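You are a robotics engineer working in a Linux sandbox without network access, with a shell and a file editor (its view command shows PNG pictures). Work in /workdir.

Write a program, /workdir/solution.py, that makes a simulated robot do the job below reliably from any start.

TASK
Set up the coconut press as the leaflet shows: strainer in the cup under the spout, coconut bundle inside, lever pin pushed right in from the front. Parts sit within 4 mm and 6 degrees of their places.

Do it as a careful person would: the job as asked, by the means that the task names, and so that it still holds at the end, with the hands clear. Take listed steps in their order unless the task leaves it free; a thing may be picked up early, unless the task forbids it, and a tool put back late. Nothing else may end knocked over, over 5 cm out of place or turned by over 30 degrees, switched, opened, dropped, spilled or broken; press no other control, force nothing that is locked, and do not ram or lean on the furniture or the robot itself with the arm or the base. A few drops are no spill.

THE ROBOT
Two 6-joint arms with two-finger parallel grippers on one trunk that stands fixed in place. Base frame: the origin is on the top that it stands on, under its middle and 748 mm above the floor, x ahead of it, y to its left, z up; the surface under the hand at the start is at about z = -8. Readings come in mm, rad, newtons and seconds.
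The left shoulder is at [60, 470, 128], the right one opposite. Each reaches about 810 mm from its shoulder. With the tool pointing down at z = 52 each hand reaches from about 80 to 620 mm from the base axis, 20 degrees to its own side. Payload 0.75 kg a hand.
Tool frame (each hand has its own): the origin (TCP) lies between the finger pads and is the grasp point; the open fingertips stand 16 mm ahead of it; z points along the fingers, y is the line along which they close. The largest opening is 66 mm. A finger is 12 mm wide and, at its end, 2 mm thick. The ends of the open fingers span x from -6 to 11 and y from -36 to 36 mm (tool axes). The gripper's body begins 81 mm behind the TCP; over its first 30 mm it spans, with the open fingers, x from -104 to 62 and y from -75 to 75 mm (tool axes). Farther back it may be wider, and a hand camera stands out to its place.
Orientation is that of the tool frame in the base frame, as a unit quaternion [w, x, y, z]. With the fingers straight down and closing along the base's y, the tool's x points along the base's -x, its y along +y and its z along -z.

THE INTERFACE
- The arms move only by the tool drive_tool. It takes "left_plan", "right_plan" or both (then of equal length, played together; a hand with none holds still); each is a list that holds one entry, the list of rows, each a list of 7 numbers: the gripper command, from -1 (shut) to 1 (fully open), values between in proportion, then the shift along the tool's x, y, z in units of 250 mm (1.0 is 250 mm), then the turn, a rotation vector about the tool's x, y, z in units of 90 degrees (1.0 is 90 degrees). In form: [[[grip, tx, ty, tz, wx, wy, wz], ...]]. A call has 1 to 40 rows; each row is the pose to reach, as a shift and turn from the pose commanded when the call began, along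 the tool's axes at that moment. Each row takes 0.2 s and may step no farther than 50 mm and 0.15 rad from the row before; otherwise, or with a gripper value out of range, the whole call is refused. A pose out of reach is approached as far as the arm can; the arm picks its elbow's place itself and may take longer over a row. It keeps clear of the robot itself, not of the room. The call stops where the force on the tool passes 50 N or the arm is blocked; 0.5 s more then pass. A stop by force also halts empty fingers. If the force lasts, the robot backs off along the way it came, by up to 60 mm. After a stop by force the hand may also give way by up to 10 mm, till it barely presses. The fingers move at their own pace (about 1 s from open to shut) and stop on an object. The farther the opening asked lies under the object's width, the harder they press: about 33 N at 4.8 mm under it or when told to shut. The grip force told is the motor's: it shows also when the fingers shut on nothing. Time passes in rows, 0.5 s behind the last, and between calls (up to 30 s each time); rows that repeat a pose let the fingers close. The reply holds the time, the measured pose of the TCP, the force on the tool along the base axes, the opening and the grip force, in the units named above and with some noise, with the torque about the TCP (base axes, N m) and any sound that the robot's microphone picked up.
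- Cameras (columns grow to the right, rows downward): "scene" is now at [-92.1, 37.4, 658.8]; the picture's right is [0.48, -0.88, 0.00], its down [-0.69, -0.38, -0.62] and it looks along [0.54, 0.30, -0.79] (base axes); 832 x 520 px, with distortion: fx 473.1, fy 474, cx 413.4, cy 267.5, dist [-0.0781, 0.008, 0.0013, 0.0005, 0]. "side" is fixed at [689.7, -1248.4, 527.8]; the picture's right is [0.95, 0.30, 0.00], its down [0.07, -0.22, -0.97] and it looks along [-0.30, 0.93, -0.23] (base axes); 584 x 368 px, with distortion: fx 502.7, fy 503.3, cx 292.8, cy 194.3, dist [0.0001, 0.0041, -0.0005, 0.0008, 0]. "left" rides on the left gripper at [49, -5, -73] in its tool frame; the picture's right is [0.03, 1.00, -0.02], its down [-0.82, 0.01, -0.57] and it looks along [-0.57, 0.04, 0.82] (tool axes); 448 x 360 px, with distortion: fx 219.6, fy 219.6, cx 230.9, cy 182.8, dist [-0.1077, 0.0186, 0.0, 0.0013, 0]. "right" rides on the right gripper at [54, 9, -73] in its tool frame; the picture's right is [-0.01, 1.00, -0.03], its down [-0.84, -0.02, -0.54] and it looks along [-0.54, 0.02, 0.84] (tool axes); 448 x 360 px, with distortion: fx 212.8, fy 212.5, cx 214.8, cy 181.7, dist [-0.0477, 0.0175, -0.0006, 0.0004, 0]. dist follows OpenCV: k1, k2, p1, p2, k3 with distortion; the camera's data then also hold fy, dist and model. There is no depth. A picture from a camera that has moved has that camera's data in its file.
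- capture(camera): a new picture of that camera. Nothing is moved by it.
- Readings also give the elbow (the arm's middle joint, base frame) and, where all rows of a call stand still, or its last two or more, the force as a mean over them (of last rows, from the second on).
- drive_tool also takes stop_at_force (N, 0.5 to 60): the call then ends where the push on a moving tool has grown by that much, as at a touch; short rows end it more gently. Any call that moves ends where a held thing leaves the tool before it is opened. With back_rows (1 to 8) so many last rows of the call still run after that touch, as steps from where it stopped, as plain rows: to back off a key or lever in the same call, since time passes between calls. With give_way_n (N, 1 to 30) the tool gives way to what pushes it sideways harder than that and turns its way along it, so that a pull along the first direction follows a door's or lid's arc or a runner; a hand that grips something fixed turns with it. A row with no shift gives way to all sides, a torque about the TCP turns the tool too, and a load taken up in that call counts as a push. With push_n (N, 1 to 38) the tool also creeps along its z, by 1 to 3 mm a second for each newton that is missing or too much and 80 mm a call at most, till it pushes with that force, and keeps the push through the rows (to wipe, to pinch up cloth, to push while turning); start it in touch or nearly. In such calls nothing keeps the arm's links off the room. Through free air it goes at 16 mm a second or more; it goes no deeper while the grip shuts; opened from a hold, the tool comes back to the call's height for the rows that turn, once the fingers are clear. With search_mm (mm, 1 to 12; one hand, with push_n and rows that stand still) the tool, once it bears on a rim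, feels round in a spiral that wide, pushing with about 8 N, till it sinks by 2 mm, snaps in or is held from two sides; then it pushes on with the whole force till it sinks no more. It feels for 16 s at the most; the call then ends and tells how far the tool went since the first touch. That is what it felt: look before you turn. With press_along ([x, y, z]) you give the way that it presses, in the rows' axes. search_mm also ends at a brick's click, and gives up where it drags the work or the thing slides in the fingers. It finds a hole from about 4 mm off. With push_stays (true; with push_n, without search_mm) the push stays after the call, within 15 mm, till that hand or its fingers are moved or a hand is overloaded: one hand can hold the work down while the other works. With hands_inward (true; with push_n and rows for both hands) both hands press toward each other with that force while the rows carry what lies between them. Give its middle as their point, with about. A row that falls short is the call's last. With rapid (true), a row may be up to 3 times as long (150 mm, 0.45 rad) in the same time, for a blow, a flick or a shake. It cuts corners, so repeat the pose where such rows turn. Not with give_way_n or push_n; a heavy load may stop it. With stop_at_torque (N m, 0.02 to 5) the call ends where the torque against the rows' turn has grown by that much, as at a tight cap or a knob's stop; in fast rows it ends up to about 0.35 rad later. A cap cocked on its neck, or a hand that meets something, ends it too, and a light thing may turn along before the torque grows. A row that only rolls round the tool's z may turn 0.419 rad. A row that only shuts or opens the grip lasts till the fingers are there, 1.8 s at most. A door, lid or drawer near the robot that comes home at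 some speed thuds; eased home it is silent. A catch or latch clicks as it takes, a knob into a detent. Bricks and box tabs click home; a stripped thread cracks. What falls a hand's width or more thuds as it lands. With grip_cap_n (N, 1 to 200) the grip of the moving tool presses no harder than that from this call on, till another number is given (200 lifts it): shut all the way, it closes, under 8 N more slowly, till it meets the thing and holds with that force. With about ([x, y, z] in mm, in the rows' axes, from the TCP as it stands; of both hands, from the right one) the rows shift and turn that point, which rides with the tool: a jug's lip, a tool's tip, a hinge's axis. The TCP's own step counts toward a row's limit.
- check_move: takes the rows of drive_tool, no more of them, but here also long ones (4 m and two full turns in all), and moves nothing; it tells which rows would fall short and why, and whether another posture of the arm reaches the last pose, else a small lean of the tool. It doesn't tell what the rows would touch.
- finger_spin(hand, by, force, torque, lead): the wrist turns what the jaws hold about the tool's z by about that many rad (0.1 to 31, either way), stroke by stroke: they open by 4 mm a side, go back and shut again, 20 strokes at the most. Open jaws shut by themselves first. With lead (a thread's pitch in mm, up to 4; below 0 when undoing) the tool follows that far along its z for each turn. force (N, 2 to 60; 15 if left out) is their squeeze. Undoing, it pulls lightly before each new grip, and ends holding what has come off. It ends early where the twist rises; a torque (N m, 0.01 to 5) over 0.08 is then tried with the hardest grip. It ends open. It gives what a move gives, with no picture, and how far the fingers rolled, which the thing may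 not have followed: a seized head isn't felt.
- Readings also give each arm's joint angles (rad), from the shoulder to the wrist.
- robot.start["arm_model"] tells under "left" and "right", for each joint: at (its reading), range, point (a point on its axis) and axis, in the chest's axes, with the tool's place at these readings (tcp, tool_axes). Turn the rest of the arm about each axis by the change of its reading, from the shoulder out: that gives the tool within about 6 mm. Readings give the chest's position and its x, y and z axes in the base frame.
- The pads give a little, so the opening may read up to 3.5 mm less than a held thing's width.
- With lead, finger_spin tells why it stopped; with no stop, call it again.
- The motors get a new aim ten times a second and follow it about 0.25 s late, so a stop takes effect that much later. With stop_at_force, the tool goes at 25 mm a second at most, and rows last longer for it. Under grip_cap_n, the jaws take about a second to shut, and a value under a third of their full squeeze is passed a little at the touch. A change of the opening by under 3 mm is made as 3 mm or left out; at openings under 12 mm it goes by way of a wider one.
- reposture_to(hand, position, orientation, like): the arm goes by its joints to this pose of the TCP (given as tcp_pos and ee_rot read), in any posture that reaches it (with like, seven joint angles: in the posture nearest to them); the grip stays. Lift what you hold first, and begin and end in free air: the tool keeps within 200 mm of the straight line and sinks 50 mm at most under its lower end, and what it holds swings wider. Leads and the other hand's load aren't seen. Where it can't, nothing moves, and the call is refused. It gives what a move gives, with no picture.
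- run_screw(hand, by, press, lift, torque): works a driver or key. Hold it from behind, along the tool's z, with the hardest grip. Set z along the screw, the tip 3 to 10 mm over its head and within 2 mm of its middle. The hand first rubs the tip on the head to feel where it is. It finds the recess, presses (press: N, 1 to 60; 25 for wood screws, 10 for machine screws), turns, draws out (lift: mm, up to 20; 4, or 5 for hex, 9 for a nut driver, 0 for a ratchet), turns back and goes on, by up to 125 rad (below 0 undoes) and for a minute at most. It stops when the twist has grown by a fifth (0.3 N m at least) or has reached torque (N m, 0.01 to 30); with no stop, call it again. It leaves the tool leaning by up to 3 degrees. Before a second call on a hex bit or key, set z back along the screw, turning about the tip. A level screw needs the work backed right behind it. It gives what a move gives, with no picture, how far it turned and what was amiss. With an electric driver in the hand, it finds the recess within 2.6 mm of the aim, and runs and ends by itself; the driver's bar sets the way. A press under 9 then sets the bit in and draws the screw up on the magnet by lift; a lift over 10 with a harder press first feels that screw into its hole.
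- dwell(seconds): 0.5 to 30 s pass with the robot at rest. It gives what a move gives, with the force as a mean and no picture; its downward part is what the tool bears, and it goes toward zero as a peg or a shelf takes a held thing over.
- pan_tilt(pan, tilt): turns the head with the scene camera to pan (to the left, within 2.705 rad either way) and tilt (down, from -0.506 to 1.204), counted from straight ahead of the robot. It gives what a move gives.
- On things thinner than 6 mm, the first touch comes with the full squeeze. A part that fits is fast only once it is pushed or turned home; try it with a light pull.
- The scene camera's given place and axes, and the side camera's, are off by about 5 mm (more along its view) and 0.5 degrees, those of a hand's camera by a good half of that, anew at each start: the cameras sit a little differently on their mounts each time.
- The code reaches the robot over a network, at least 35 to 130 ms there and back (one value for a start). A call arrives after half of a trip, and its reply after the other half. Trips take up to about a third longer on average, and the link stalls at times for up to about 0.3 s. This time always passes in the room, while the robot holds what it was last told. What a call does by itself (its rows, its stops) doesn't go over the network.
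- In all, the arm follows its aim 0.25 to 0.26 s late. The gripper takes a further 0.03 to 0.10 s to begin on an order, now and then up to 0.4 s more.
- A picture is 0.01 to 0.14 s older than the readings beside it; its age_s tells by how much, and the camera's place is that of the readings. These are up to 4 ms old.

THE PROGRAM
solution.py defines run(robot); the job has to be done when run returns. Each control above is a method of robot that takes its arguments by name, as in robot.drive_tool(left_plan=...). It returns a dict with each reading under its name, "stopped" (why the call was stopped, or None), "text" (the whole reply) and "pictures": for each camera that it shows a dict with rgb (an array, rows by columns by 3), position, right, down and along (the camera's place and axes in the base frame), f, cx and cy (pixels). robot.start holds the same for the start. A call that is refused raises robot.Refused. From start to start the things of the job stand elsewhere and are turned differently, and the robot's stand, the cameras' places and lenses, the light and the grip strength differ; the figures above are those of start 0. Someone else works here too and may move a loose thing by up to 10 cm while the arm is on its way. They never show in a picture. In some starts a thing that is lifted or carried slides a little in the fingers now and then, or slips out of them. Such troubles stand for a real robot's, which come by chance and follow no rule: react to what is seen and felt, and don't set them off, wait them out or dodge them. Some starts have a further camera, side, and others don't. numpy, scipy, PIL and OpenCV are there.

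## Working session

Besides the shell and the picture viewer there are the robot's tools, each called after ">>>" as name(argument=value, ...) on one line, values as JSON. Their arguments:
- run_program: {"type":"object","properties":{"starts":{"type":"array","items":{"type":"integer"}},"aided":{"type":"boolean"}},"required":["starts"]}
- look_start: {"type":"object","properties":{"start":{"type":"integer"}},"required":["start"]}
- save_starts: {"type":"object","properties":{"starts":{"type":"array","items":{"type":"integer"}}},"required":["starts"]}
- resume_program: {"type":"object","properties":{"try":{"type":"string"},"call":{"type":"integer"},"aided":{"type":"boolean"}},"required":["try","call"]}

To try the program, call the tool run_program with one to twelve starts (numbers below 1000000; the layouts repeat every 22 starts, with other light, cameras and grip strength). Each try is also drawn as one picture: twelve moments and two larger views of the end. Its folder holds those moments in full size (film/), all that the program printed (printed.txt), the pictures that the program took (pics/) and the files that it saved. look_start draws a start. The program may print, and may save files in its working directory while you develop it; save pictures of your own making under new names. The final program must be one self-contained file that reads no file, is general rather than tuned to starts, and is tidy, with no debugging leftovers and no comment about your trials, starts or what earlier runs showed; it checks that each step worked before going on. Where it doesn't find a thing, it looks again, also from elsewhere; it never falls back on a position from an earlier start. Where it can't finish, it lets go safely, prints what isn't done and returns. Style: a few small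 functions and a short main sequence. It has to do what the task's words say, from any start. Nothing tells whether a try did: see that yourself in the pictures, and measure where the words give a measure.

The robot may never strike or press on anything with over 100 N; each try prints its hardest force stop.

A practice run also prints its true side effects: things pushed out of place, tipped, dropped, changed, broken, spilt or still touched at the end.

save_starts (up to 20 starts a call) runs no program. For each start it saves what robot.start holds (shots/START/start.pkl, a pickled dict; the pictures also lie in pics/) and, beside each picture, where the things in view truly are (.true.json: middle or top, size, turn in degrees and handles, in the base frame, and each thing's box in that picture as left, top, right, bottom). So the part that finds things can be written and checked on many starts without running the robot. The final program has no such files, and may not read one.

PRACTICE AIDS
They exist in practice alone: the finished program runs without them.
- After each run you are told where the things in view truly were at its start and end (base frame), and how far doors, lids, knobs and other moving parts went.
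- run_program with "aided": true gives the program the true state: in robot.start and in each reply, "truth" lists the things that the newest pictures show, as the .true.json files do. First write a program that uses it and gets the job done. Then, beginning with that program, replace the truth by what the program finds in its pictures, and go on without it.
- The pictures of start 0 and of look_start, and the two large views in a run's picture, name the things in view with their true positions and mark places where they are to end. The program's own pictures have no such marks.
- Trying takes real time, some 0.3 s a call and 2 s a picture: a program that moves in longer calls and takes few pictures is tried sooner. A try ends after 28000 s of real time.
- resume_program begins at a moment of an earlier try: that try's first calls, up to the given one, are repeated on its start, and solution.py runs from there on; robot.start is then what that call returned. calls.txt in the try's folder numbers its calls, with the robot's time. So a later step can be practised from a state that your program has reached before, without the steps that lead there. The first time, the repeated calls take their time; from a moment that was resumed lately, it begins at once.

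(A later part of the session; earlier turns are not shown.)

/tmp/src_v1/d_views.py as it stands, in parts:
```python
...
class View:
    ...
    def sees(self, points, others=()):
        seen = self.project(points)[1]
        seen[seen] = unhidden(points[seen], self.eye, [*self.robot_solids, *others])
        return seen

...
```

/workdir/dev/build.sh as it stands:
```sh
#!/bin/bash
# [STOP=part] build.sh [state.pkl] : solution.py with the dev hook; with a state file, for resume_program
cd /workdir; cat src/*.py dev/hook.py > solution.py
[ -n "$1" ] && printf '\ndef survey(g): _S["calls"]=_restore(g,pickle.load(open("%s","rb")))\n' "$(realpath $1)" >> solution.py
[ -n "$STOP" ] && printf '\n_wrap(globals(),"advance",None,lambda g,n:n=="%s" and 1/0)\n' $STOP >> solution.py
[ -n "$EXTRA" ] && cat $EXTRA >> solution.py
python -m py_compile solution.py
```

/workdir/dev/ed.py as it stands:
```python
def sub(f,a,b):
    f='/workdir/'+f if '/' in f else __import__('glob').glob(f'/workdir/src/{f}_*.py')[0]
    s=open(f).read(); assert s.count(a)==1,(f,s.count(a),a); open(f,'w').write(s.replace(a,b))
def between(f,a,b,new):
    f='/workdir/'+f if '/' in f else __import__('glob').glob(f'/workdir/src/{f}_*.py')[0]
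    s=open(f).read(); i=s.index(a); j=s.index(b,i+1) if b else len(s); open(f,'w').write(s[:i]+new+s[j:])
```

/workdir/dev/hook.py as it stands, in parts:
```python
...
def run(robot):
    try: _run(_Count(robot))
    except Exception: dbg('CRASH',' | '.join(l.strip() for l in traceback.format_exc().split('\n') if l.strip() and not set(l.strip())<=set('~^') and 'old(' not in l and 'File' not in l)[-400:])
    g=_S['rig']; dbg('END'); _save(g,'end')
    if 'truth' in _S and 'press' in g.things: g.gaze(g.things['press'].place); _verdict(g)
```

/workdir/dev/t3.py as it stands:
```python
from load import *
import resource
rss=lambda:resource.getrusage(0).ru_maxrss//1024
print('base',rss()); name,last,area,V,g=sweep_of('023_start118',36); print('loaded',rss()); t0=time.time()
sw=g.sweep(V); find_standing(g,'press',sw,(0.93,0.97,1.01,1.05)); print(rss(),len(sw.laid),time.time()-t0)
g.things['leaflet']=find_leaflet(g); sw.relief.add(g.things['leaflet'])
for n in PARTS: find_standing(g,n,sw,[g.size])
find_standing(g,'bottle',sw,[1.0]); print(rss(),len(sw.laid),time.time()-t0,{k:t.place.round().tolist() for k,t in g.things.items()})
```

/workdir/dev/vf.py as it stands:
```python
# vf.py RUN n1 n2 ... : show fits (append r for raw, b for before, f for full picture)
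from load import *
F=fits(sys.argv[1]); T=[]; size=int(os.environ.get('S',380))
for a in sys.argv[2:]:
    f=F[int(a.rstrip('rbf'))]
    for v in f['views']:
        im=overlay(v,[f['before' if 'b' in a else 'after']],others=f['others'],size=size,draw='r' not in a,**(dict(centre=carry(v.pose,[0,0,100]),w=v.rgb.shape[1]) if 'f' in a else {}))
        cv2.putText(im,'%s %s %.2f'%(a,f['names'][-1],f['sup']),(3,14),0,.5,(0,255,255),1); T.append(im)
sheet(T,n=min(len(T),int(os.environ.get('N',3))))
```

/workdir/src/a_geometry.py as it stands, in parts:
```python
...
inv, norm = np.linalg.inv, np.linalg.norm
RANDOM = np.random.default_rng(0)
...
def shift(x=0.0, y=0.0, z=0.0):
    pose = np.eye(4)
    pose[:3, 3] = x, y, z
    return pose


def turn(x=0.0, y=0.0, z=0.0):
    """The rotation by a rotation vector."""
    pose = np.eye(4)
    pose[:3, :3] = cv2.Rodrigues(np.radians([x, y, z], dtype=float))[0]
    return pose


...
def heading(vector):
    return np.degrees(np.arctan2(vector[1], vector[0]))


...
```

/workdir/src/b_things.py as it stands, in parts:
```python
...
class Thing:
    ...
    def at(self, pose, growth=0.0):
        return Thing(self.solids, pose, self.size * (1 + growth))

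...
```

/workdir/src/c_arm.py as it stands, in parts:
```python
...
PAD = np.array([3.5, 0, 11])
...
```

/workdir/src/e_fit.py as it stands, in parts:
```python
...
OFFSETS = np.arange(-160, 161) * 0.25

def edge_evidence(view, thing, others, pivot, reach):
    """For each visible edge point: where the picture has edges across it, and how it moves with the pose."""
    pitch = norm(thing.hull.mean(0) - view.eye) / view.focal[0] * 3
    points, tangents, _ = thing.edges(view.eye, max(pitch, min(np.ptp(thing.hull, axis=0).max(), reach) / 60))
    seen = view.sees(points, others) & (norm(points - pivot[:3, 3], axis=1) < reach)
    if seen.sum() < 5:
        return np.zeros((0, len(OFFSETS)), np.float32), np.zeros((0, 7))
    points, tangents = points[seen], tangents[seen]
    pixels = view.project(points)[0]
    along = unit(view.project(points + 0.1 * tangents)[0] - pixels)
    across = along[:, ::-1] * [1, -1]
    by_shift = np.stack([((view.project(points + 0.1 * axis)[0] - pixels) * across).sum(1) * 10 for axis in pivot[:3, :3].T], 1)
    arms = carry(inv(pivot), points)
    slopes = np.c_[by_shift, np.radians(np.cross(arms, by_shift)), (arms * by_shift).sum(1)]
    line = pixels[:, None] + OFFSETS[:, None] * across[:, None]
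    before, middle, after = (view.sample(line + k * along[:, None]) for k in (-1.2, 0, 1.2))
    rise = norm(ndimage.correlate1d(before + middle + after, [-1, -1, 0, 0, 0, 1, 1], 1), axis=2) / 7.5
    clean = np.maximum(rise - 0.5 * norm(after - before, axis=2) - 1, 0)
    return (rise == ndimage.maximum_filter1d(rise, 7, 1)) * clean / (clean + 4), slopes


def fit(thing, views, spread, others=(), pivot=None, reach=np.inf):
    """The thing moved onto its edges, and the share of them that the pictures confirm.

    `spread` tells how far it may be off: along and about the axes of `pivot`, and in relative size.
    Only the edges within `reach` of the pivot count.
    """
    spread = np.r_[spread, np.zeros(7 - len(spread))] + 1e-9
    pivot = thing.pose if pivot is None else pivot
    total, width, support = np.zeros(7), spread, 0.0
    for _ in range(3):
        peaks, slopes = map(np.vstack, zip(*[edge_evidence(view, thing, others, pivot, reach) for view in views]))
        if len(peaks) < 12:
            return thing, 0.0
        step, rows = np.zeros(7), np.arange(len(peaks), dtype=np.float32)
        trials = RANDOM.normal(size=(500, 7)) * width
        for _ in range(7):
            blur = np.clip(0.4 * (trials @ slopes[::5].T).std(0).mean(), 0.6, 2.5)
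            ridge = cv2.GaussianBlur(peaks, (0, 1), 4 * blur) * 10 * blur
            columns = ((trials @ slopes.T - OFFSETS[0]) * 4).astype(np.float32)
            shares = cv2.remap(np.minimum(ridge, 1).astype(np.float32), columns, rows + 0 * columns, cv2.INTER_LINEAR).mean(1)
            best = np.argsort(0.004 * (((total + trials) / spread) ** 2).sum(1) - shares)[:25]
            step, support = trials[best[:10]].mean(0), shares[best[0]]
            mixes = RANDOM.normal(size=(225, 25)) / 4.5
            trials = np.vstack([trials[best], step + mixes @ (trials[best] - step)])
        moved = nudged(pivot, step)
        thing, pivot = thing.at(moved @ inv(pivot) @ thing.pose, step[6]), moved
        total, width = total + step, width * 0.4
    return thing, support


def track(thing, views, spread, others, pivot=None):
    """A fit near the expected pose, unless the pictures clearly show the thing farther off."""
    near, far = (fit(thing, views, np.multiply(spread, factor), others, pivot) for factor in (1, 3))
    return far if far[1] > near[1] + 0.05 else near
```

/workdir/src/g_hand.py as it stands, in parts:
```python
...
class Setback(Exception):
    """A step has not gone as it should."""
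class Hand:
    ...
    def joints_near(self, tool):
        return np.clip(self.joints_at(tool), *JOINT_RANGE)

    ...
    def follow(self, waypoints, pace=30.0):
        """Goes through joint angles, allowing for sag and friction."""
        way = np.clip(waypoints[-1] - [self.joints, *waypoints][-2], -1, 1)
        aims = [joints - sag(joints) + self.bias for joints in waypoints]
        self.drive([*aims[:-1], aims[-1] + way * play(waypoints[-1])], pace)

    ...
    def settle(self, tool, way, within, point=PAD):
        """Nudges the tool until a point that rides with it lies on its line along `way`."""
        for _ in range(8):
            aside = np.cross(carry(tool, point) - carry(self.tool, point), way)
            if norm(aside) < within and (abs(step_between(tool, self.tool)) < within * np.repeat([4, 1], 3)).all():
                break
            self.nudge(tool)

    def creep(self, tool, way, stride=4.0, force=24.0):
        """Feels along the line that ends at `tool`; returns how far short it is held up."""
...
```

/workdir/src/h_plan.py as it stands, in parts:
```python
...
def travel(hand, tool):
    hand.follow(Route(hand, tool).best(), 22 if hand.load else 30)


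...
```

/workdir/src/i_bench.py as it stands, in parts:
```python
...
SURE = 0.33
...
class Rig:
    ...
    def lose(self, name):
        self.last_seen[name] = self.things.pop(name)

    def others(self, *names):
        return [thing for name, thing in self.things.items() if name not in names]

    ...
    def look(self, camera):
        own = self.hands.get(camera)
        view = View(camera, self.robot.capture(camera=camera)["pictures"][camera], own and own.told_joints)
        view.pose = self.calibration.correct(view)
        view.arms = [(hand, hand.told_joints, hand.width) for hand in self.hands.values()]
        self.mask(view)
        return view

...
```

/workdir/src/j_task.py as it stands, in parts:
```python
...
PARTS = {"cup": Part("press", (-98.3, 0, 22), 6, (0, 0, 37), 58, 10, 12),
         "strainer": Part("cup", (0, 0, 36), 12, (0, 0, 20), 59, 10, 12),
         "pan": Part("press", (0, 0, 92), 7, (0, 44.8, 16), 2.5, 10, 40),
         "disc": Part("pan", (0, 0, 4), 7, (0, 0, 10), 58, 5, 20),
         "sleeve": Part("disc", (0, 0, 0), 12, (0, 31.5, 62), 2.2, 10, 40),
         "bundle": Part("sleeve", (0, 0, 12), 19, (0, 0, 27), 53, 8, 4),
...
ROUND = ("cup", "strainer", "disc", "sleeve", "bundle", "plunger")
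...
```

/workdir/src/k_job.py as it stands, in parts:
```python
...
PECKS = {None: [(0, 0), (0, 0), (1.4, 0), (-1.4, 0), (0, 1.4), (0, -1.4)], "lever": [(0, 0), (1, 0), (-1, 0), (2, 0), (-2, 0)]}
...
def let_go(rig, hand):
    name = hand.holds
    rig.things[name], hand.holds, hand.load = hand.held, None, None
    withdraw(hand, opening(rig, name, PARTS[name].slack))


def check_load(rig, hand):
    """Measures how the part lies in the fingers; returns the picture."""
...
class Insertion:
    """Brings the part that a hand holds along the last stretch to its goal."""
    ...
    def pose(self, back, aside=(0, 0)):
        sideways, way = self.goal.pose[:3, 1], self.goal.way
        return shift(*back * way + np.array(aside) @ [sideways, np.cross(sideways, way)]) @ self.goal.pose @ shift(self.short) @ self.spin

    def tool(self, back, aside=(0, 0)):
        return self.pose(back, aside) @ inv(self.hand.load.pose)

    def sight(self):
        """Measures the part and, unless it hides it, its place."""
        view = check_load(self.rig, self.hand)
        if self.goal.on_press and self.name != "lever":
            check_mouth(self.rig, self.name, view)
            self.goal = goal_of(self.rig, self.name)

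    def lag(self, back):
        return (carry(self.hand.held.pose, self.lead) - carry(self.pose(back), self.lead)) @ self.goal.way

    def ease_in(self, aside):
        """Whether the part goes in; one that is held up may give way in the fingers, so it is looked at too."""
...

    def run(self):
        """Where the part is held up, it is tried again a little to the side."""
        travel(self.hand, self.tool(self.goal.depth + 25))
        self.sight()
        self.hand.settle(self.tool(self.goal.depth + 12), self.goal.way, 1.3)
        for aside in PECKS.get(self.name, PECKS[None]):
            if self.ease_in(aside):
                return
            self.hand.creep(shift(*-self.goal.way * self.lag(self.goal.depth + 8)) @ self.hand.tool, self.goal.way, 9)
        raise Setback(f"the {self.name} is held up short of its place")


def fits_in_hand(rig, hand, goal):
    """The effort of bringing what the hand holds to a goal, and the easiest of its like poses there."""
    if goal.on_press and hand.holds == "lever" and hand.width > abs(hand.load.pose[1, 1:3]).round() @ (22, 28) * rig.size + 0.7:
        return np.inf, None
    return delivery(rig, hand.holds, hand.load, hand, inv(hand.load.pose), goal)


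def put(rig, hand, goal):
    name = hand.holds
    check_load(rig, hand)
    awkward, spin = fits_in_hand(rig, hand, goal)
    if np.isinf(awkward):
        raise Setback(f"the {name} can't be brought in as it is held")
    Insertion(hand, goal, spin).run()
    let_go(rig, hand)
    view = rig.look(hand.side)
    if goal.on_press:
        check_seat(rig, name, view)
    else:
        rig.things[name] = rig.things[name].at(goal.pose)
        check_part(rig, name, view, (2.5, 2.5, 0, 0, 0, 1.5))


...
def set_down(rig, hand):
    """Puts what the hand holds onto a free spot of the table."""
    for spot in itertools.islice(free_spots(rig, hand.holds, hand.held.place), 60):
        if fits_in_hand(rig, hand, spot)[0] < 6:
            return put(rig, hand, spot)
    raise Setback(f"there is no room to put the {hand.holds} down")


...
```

```bash
cd /workdir && grep -E "TB|bundle|shut" runs/025_*/dev.txt | cut -c1-170
```

```text
[338 1s] TAKE bundle left effort 4.9 seat tilt 0 [-79.  51.  47.   0.  82.  56.]
[342 1s]   fit#1 bundle 0.46 [-1.6 -1.3  0.   0.  -0.  -0. ]
[342 1s]   TB [172.0, -86.0, 10.0] tilt 0 sleeve [367.0, 93.0, 119.0] mine [174.  -85.3  11.4] [367.7  96.8 122.4]
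[350 1s]   fit#2 bundle 0.43 [ 0.   0.9 -0.  -0.  -0.   0. ]
[350 1s]   TB [172.0, -86.0, 10.0] tilt 0 sleeve [367.0, 93.0, 119.0] mine [174.1 -84.4  11.4] [367.7  96.8 122.4]
[355 1s]   shut 46.2 4.8
[357 1s]   fit#3 bundle 0.22 [ 2.1  0.5  0.  -0.   0.  -0. ]
[357 1s]   TB [172.0, -86.0, 52.0] tilt 0 sleeve [367.0, 93.0, 119.0] mine [175.4 -83.7  55.3] [367.7  96.8 122.4]
[360 4s]   fit#4 bundle 0.27 [ 0.  0. -0.  0. -0. -0.]
[360 4s]   TB [364.0, 90.0, 201.0] tilt 1 sleeve [367.0, 93.0, 119.0] mine [363.9  94.9 207.7] [367.7  96.8 122.4]
[363 5s]   fit#7 bundle 0.23 [-2.   0.8 -0.  -0.   0.   0. ]
[363 5s]   TB [368.0, 90.0, 185.0] tilt 1 sleeve [367.0, 93.0, 119.0] mine [370.5  94.1 192.4] [368.7  96.3 121.9]
[381 5s]   fit#10 bundle 0.36 [ 2.1 -0.7  0.   0.  -0.   0. ]
[381 5s]   TB [366.0, 92.0, 154.0] tilt 1 sleeve [367.0, 93.0, 119.0] mine [366.3  97.  160.2] [368.5  96.1 122.9]
[381 5s] bundle tool x [-0.6  0.8  0. ]
[388 6s]   fit#13 bundle 0.52 [ 1.7 -3.3 -0.  -0.  -0.  -0. ]
[388 6s]   TB [363.0, 92.0, 113.0] tilt 0 sleeve [366.0, 93.0, 119.0] mine [364.4  95.2 117.5] [367.6  96.3 122.7]
[388 6s] bundle off [ 1.5 -3.1 -0.  -0.  -0.  -0. ]
```

```bash
cd /workdir && for s in 116 119; do awk '/TAKE pin/,/END/' runs/023_start$s/dev.txt | sed -E 's/^\[([0-9]*) [^]]*\] */\1 /; s/ +/ /g; s/fit#/#/; s/-0\. /0 /g; s/ 0\. / 0 /g' | cut -c1-130; echo; done
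```

```text
381 TAKE pin right effort 4.8 seat tilt 29 [52. 26. 99. -3. 26. 38.]
387 #105 pin 0.56 [ 0.2 -0.5 0.3 0 0 -0.5]
389 settle 0 [-0.1 -0.4 -0.3]
390 #106 pin 0.61 [ 0.5 0.5 0.2 0 0 -0.6]
394 creep -1.3 -2,-13,-15 -1,-2,-3 -4,-0,-2 8,3,-10 F [-4. -6. 2.]
395 shut 16.8 25.3
397 #107 pin 0.56 [ 0.5 -1.7 -0.4 27.7 -0.2 -2.1]
400 #108 pin 0.63 [ 0 -0.1 0 1.7 -0.5 0.5]
400 #109 whole 0.47 [-0.2 -1.5 -3.8 0 0 -0.2]
400 #110 whole 0.67 [ 0.2 1.8 0.3 0 0 0. ]
402 settle 2 [-0.2 0.1 0.4]
403 #111 pin 0.58 [ 0.2 0 -0.2 0.2 0.2 0.1]
403 #112 whole 0.49 [ 1.9 1.7 -1.5 0 0 -0.1]
403 #113 whole 0.63 [ 0.7 1.6 0.6 0 0 0 ]
411 settle 8 [-0.6 -1.4 -4. ]
416 creep 8.3 10,-7,15 -46,3,14 -30,2,22 -42,13,3 -39,13,3 F [-4. -3. 0.]
417 #114 pin 0.61 [ 0.3 0 -0.2 1.9 -2.7 0.5]
417 NOTE peck pin
418 creep -0.7 -5,16,7 F [ 2. 6. -2.]
419 #115 pin 0.56 [-0.1 0 0. -0.8 0.9 -0.7]
419 #116 whole 0.48 [ 1.3 -0.6 -1.2 0 0 0 ]
419 #117 whole 0.56 [ 1.1 1.5 0.7 0 0 0 ]
423 settle 4 [0 0.2 -0.2]
428 creep 10.0 -8,-1,13 -44,5,13 -42,11,3 -33,13,2 -40,14,7 F [-2. 6. 1.]
429 #118 pin 0.52 [-0.2 -0.1 0.2 0.6 -2.3 -0.1]
429 NOTE peck pin
430 creep -2.1 -20,19,19 F [ 4. 12. 1.]
431 #119 pin 0.58 [-0.1 0 0.1 -0.1 0 0 ]
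431 #120 whole 0.50 [ 1.6 -1.5 -1.1 0 0 0 ]
431 #121 whole 0.57 [ 1. 1.4 0.7 0 0 0 ]
439 settle 8 [ 0.4 -0.4 0.9]
444 creep 10.9 -23,13,6 -42,24,5 -38,27,1 -35,13,5 -38,21,10 F [-4. -2. 1.]
445 #122 pin 0.55 [ 0.3 0 -0.3 0.4 0.6 0.6]
445 NOTE peck pin
446 creep -0.0 -0,-1,3 F [ 4. 12. 0.]
447 #123 pin 0.55 [0 0 0. -0.7 0 0 ]
447 #124 whole 0.50 [ 1. -1.1 -0.5 0 0 0 ]
447 #125 whole 0.55 [ 1.4 1.4 0.7 0 0 0 ]
449 settle 2 [0.8 0.2 0.2]
454 creep 0.1 -16,-6,5 -25,4,7 -37,19,5 10,-3,4 -2,-6,7 F [-4. -5. -1.]
455 #126 pin 0.59 [ 0.1 0 -0.1 0.4 -1.5 0.8]
467 creep 0.9 26,-2,6 27,3,17 -9,11,28 -9,3,21 -16,3,20 -0,10,19 -15,7,9 -8,8,19 -21,14,25 -10,10,16 -13,10,14 -9,6,9 F [ 1. 8. 10
468 #127 pin 0.65 [-0.2 0 0.3 -1.1 -1.9 -0.1]
472 creep 6.9 -32,14,23 -28,11,14 -25,15,21 -29,15,21 F [-5. -3. 9.]
478 creep -0.8 13,-2,-37 15,-13,-16 15,-10,5 6,-9,-22 -11,3,7 F [ 5. 11. 4.]
481 #128 whole 0.46 [ 0.9 -1. 0.7 0 0 0 ]
481 #129 pin 0.73 [ 0.6 -0.1 -0.6 0 -1.4 1.4]
481 pin off [-2.8 0.3 1.7 0 -1.8 -0.4]
483 END

431 TAKE pin right effort 3.3 seat tilt 25 [ 60. 28. 96. -31. 52. 91.]
437 #116 pin 0.67 [-1.5 -0.8 1.2 0 0 0.1]
440 settle 1 [ 0.2 0 0.9]
441 #117 pin 0.67 [ 0.1 -0.1 0.1 0 0 -0.1]
446 creep 0.4 -5,-6,12 3,4,17 -4,-4,3 -14,-12,-26 -22,-9,-4 F [-4. -7. 2.]
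447 shut 20.5 21.9
449 #118 pin 0.67 [-0.5 -1.6 0.1 -0.2 -0.1 0.2]
451 #119 pin 0.68 [ 0.2 -0.1 -0.1 -0.4 -0.1 -0.2]
451 #120 whole 0.64 [ 1.1 0 -0.5 0 0 0 ]
451 #121 whole 0.84 [-0.1 0.4 0 0. 0 0 ]
456 settle 5 [ 0.7 0 -0.2]
457 #122 pin 0.71 [-0.3 0 0.2 -0.1 -0.3 0 ]
457 #123 whole 0.61 [ 0.2 -0.5 -0.2 0 0 0.1]
457 #124 whole 0.78 [ 0.3 0.5 0 0 0 0 ]
465 settle 8 [-1. 0.5 1.4]
473 creep 6.4 -5,-4,-29 -31,6,-36 -40,7,-17 -4,2,10 -40,7,9 -44,12,9 -38,10,6 -39,10,6 F [-6. -8. 1.]
474 #125 pin 0.67 [ 0 0 -0.1 0.2 -0.4 0.2]
474 NOTE peck pin
480 creep 0.6 45,-29,19 33,-20,-6 14,-5,-15 8,1,9 8,15,20 6,7,-0 F [ 3. 10. 2.]
481 #126 pin 0.70 [ 0.1 0 0 0 -0.6 -0.2]
481 #127 whole 0.61 [ 0.6 -0.1 -0.6 0 0. 0 ]
481 #128 whole 0.79 [0. 0.5 0 0. 0 0. ]
489 settle 8 [-0.1 0.9 -1.9]
496 creep 7.3 -2,-7,-21 -39,-3,-17 -18,9,11 -42,10,8 -38,16,7 -37,15,14 -43,17,7 F [-3. 2. 4.]
497 #129 pin 0.70 [0 0 0.1 0.3 -0.8 -0.1]
497 NOTE peck pin
500 creep 0.4 22,8,-18 29,0,1 4,-1,-1 F [ 3. 11. 2.]
501 #130 pin 0.69 [ 0 0. 0 -0.1 0.1 -0.1]
501 #131 whole 0.62 [ 0.9 0.4 0.6 0 0. -0.1]
501 #132 whole 0.78 [ 0.1 0.4 0 0 0 0 ]
509 settle 8 [-0.3 -0.7 0.5]
515 creep 7.1 -9,-3,7 -8,-0,2 -34,-2,-1 -40,-1,-1 -40,-1,-1 -46,7,-3 F [ -9. -17. -3.]
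516 #133 pin 0.71 [0 0 0. 0.4 -0.9 -0.1]
516 NOTE peck pin
517 creep -1.5 -22,17,-50 F [ 3. 12. 1.]
518 #134 pin 0.69 [ 0.2 0 -0.1 -0.1 0.1 0.2]
518 #135 whole 0.62 [0 -0.4 -0.5 0 0 0 ]
518 #136 whole 0.81 [-0.3 0.4 0.1 0 0 0. ]
523 settle 5 [-0.9 0 0.2]
529 creep 0.5 11,-6,30 -35,14,87 -23,3,24 -12,3,7 -9,1,8 -4,7,2 F [2. 8. 5.]
530 #137 pin 0.75 [-0.1 0 0 0 0.9 -0.1]
545 creep 0.1 -29,5,11 -10,11,20 -10,4,-3 -7,1,-1 -17,6,4 -3,4,-1 -30,9,1 11,1,9 7,5,4 -7,7,-2 -16,6,3 -11,3,1 -11,3,1 -14,4,-0 -1
546 #138 pin 0.77 [-0.1 0 0.1 -0.1 0.2 0.4]
551 creep 4.7 -26,3,-4 -30,3,-4 -30,3,-4 -19,3,2 -34,9,5 F [ -9. -11. -2.]
557 creep -0.1 34,7,-71 38,-16,-56 33,-21,-29 29,-2,-19 20,-11,6 F [ 6. 13. 3.]
560 #139 whole 0.61 [ 0.2 -0.3 1.5 0 0 -0.2]
560 #140 pin 0.76 [ -0.1 -0.9 -0.7 -26.6 -0.8 1.6]
560 pin off [-1.2 -1.2 -0.6 0.3 -1.1 1.3]
562 END
```

```bash
cd /workdir && cat > dev/lg.sh <<'E'
#!/bin/bash
# lg.sh RUNDIR from-regex to-regex : compact part of dev.txt
awk "/$2/{f=1} f{print} f&&/$3/{exit}" /workdir/runs/$1/dev.txt | sed -E 's/^\[([0-9]*) [^]]*\] */\1 /; s/ +/ /g; s/fit#/#/; s/-?0\.( |\])/0\1/g; s/\[ /[/; s/ \]/]/' | cut -c1-${W:-120}
E
chmod +x dev/lg.sh; dev/lg.sh 023_start119 "TAKE lever" "TAKE pin"; echo; dev/lg.sh 023_start122 "TAKE lever" "lever off" | tail -17
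```

```text
354 TAKE lever left effort 2.4 seat tilt 0 [-64. 8. 123. 0 49. 13.]
356 #101 whole 0.56 [0.1 0.5 0 0 0 0.1]
356 #102 whole 0.53 [-0.1 0.5 -0.8 0 0 0]
359 #103 lever 0.56 [-0.2 0.2 0.1 0 0 -0.1]
363 settle 2 [0.5 0.2 0.4]
364 #104 lever 0.57 [0.3 0.5 0.1 0 0 0]
368 creep 0.2 -7,16,-13 -8,1,-8 2,5,-2 -1,4,2 F [0 -2. 2.]
369 shut 21.3 21.6
371 #105 lever 0.75 [-0.2 0 -0.3 0 -0.6 -0.1]
373 #106 lever 0.58 [0 0 0.1 0 -0.1 0]
374 settle 1 [-0.3 -0.3 -0.3]
375 #107 lever 0.56 [0 0 -0.1 0 -0.1 0]
377 settle 2 [0.2 -0.4 -0.4]
382 creep -1.1 -0,-1,8 0,-2,27 -5,4,13 3,8,25 3,7,-11 F [1. -1. 9.]
383 #108 lever 0.56 [0.6 -0.1 -0.5 0 -6.1 0]
383 NOTE peck lever
386 creep 0.6 -1,-11,-36 -4,-9,-23 -12,-7,-6 F [3. -4. -2.]
387 #109 lever 0.54 [-0.5 0 0.2 0 -1.1 0]
395 settle 8 [0.1 -0.2 -0.2]
399 creep 0.5 7,4,3 2,-1,34 1,6,22 12,15,-22 F [0 3. 6.]
400 #110 lever 0.56 [0.2 0.1 -0.3 0 -6.2 -0.1]
400 NOTE peck lever
404 creep -0.4 12,-10,-59 11,-9,-46 4,-1,-33 1,-3,4 F [7. -9. 4.]
405 #111 lever 0.59 [0.2 0 0.1 0 -1.3 0]
411 settle 6 [0.1 -0.3 -0.4]
414 creep -0.8 -6,10,-27 0,5,2 5,-2,-8 F [9. -12. 4.]
415 #112 lever 0.58 [-0.1 0 0.2 0 -0.1 0]
420 creep 0.2 8,-3,2 10,-3,-0 6,6,-4 -0,9,-2 -3,2,2 F [2. -3. 1.]
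421 #113 lever 0.58 [0 0 -0.3 0 -1.1 0.2]
423 creep -0.1 2,1,25 4,-1,15 F [-7. 11. -6.]
428 creep 0.4 9,11,8 4,6,10 1,8,-7 -0,3,-3 F [-7. 9. -6.]
431 #114 whole 0.60 [0.9 -0.4 0.6 0 0 0]
431 #115 lever 0.50 [-2.3 0.1 -1.4 0 0.3 0.4]
431 lever off [-1.7 -0.4 -0.6 0.1 -0.1 0.4]
431 TAKE pin right effort 3.3 seat tilt 25 [60 28. 96. -31. 52. 91.]

305 #97 lever 0.62 [-0.5 0.1 0 0 0 0.2]
310 creep -1.7 2,-14,10 -6,-1,12 -5,7,-2 12,-8,11 2,7,-24 F [-1. 3. 2.]
311 shut 19.9 33.1
313 #98 lever 0.82 [-1.6 0.4 -0.7 0 0.3 0.1]
315 #99 lever 0.71 [-2.2 0 -0.1 0 -1.1 0]
316 settle 1 [0.5 0.3 -1.]
317 #100 lever 0.68 [2.8 0.1 0.8 0 0.4 0]
325 settle 8 [-0.5 -0.3 -0.7]
328 creep -0.4 4,-2,-0 -0,7,-2 -1,-2,-5 F [7. -13. 4.]
329 #101 lever 0.67 [0.4 0 0.2 0 -0.2 0]
334 creep 0.0 2,0,7 5,-1,-36 8,1,20 -0,1,-3 -6,4,0 F [1. -2. -2.]
335 #102 lever 0.60 [-5.5 0 -1.6 0 0 -0.1]
335 creep -0.9 F [1. -2. -2.]
339 creep -0.2 -8,0,6 4,3,12 3,0,3 F [-6. 10 -5.]
342 #103 whole 0.57 [-0.5 -0.1 0.2 0 0 0.1]
342 #104 lever 0.56 [3.3 -0.3 -0.6 0 -0.2 0.1]
342 lever off [4.7 -1. -0.3 0.1 -0.3 0.2]
```

```bash
cd /workdir/dev && N=3 S=448 python vf.py 023_start122 100f 102f 104f && ./lg.sh 023_start122 "342 .*TAKE lever" "TAKE pin" | grep -E "#|off"
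```

```text
344 #105 whole 0.53 [0.2 0.5 0.3 0 0 -0.1]
344 #106 whole 0.63 [0 -0.2 -0.2 0 0 0]
347 #107 lever 0.59 [-9.6 -0.1 -0.9 0 0 0]
350 #108 lever 0.66 [0.3 0.4 0 0 0 0.1]
357 #109 lever 0.67 [0 0.1 -0.5 0 0.2 0]
359 #110 lever 0.68 [0 0 -0.1 0 -0.1 0]
361 #111 lever 0.66 [0 0 0.1 0 -0.1 0]
366 #112 lever 0.65 [0 0 -0.1 0 0.1 0.1]
372 #113 lever 0.66 [-0.1 0 -0.1 0 -0.3 0]
381 #114 whole 0.57 [-0.4 0.3 -0.1 0 0 0]
381 #115 lever 0.63 [-0.5 -0.5 0.4 0 0.5 0.1]
381 lever off [0.6 -0.1 0.6 -0.1 0.4 -0.1]
```

View /tmp/a.png

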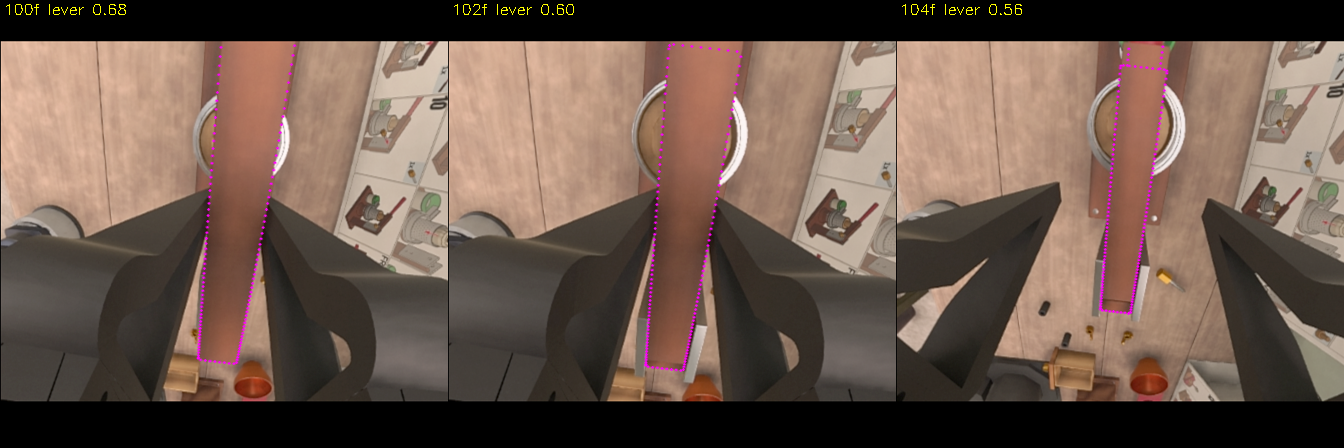

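```bash
cd /workdir/dev
python - <<'E'
from ed import *
between('k','PECKS =','def withdraw','''PECKS = {None: [(0, 0), (0, 0), (1.3, 0), (-1.3, 0), (0, 1.3), (0, -1.3), *itertools.product((1.6, -1.6), repeat=2)],
         "lever": [(0, 0), (1, 0), (-1, 0), (0, 0), (2, 0), (-2, 0)]}
LAST_PUSH = {"lever": (-4, 6), "pin": (-2, 4)}  # from where to where, along the part, it is pushed home
# How far a part may have given way in the fingers, as far as one picture tells.
GIVE = {None: (2, 0.5, 2, 1.5, 4, 1.5), "pin": (2, 0.5, 2, 6, 4, 1.5), "lever": (0.6, 0.5, 2, 0, 4, 1.5), "bundle": (0.6, 0.5, 2)}


def check_part(rig, name, view, spread):
    """Measures a part that should lie where it is known to."""
    freedom = {"bundle": (1, 1, 0, 0, 0, 0), "lever": (1.5, 1, 1, 0, 1, 1)}.get(name, (1, 1, 1, 1, 1, name not in ROUND))
    thing, support = track(rig.things[name], [view], np.multiply(spread, freedom), rig.others(name))
    if support < SURE * (0.7 if name == "bundle" else 1):
        rig.lose(name)
        raise Setback(f"the {name} is not where it should be")
    rig.things[name] = thing


''')
between('k','def check_load','def check_mouth','''def check_load(rig, hand):
    """Measures how the part lies in the fingers; returns the picture."""
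    name, view = hand.holds, rig.look(hand.side)
    slope = heading(hand.load.pose[::2, 0]) if name == "pin" else heading(hand.tool[2, 2::-2] * [-1, 1])
    pivot = hand.tool @ shift(*PAD) @ turn(y=-slope)
    held, support = track(hand.held, [view], GIVE.get(name, GIVE[None]), rig.others(), pivot)
    thin = PARTS[name].width < 6
    if support < 0.6 * SURE if thin else hand.width < 0.4 * PARTS[name].width:
        let_go(rig, hand)
        rig.lose(name)
        raise Setback(f"the {name} is not in the fingers")
    hand.load = held.at(inv(hand.tool) @ held.pose)
    view.robot_solids.append(held)
    return view


''')
E
grep -h -A3 "shut" ../runs/023_*/dev.txt | grep -E -B1 "fit.* (pan|sleeve)" | grep -E "shut|fit" | sed -E 's/^\[[^]]*\] *//; s/\[.*//; s/fit#[0-9]*//' | tr '\n' ' '; ./lg.sh 023_start117 "192 " "TAKE pan"; python t3.py
```

```text
shut 2.1 32.4  pan 0.56   pan 0.61  shut 1.3 33.1  sleeve 0.48   sleeve 0.59  shut 2.2 32.9  pan 0.70   pan 0.73  shut 2.7 32.8  sleeve 0.61   sleeve 0.56  shut 1.9 32.3  sleeve 0.69   sleeve 0.68  shut 1.8 24.5  pan 0.52   pan 0.64  shut 2.4 25.0  sleeve 0.40   sleeve 0.53   pan 0.15  shut 1.7 33.0  pan 0.59   pan 0.71  shut 1.7 33.5  sleeve 0.50   sleeve 0.57  shut 2.3 22.6  pan 0.58   pan 0.59  shut 2.7 22.3  sleeve 0.60   sleeve 0.62  shut 2.3 21.9  sleeve 0.59   sleeve 0.53  shut 2.3 33.0  pan 0.55   pan 0.61  shut 3.1 33.4  sleeve 0.52   sleeve 0.43  shut 2.0 33.7  sleeve 0.50   sleeve 0.62  shut 1.9 31.0  pan 0.59   pan 0.63  shut 2.2 31.4  sleeve 0.49   sleeve 0.59  shut 1.8 33.4  pan 0.62   pan 0.67  shut 2.4 32.9  sleeve 0.46   sleeve 0.55  192 TEXT stopped in row 7 (left hand): the held thing left the tool; the commanded pose is now the measured one
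192 SETBACK the left arm was stopped: stopped in row 7 (left hand): the held thing left the tool; the commanded pose is 
193 #38 pan 0.15 [-1.7 2.2 4.9 -3.7 -10.9 3.8]
196 creep 0.5 15,-7,30 9,-1,35 F [1. 0 -4.]
198 SETBACK the pan is not in the fingers
215 #39 whole 0.50 [-0.6 -0.3 -0.2 0 0 0]
215 find pan [385.5 385.1 -5.2] yaw -98 tilt 0 sup 0.50 like 0.27
215 truth {'centre': [388.0, 400.0, 1.0], 'yaw': -98.0, 'tilt': 0}
215 TAKE pan left effort 4.1 seat tilt 0 [-10 3. 130 0 47. -47.]
base 87
loaded 141
337 28 14.227744102478027
337 36 26.27690839767456 {'press': [280.0, 108.0, -6.0], 'leaflet': [537.0, 99.0, 140.0], 'cup': [95.0, 326.0, -5.0], 'strainer': [218.0, 464.0, -5.0], 'pan': [334.0, 318.0, -5.0], 'disc': [350.0, 509.0, -5.0], 'sleeve': [39.0, -127.0, -4.0], 'bundle': [212.0, -92.0, -5.0], 'plunger': [476.0, 395.0, -5.0], 'lever': [130.0, 164.0, 8.0], 'pin': [290.0, -89.0, 4.0], 'bottle': [636.0, -241.0, -4.0]}
```

```bash
cd /workdir/dev && python - <<'E'
from ed import *
between('k','''    def run(self):''','def fits_in_hand','''    def run(self):
        """Whether the part has gone in; where it is held up, it is tried again a little to the side."""
        travel(self.hand, self.tool(self.goal.depth + 25))
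        self.sight()
        self.hand.settle(self.tool(self.goal.depth + 12), self.goal.way, 1.3)
        for aside in PECKS.get(self.name, PECKS[None]):
            if self.ease_in(aside):
                return True
            self.hand.creep(shift(*-self.goal.way * self.lag(self.goal.depth + 8)) @ self.hand.tool, self.goal.way, 9)
        self.hand.follow([self.hand.joints_near(self.tool(self.goal.depth + 25))], 10)
        return False


''')
sub('k','''    Insertion(hand, goal, spin).run()
''','''    if not Insertion(hand, goal, spin).run():
        set_down(rig, hand)
        if before := dict(itertools.pairwise(reversed(PARTS))).get(name):
            rig.lose(before)
        raise Setback(f"the {name} is held up short of its place")
''')
sub('e','def edge_evidence(view, thing, others, pivot, reach):','def edge_evidence(view, thing, others, pivot, reach, most):')
sub('e','''    seen = view.sees(points, others) & (norm(points - pivot[:3, 3], axis=1) < reach)
    if seen.sum() < 5:
        return np.zeros((0, len(OFFSETS)), np.float32), np.zeros((0, 7))
''','''    seen = RANDOM.permutation(np.flatnonzero(view.sees(points, others) & (norm(points - pivot[:3, 3], axis=1) < reach)))[:most]
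    if len(seen) < 5:
        return np.zeros((0, len(OFFSETS)), np.float32), np.zeros((0, 7))
''')
sub('e','''        peaks, slopes = map(np.vstack, zip(*[edge_evidence(view, thing, others, pivot, reach) for view in views]))
''','''        evidence = [edge_evidence(view, thing, others, pivot, reach, 5000 // len(views)) for view in views]
        peaks, slopes = map(np.vstack, zip(*evidence))
''')
E
python t3.py; ./build.sh
```

```text
base 88
loaded 141
288 28 12.500204086303711
288 36 24.04285430908203 {'press': [280.0, 108.0, -6.0], 'leaflet': [538.0, 100.0, 141.0], 'cup': [95.0, 326.0, -5.0], 'strainer': [218.0, 464.0, -5.0], 'pan': [334.0, 318.0, -5.0], 'disc': [350.0, 509.0, -5.0], 'sleeve': [39.0, -127.0, -4.0], 'bundle': [212.0, -92.0, -5.0], 'plunger': [476.0, 395.0, -5.0], 'lever': [130.0, 164.0, 8.0], 'pin': [290.0, -89.0, 4.0], 'bottle': [636.0, -241.0, -4.0]}
```

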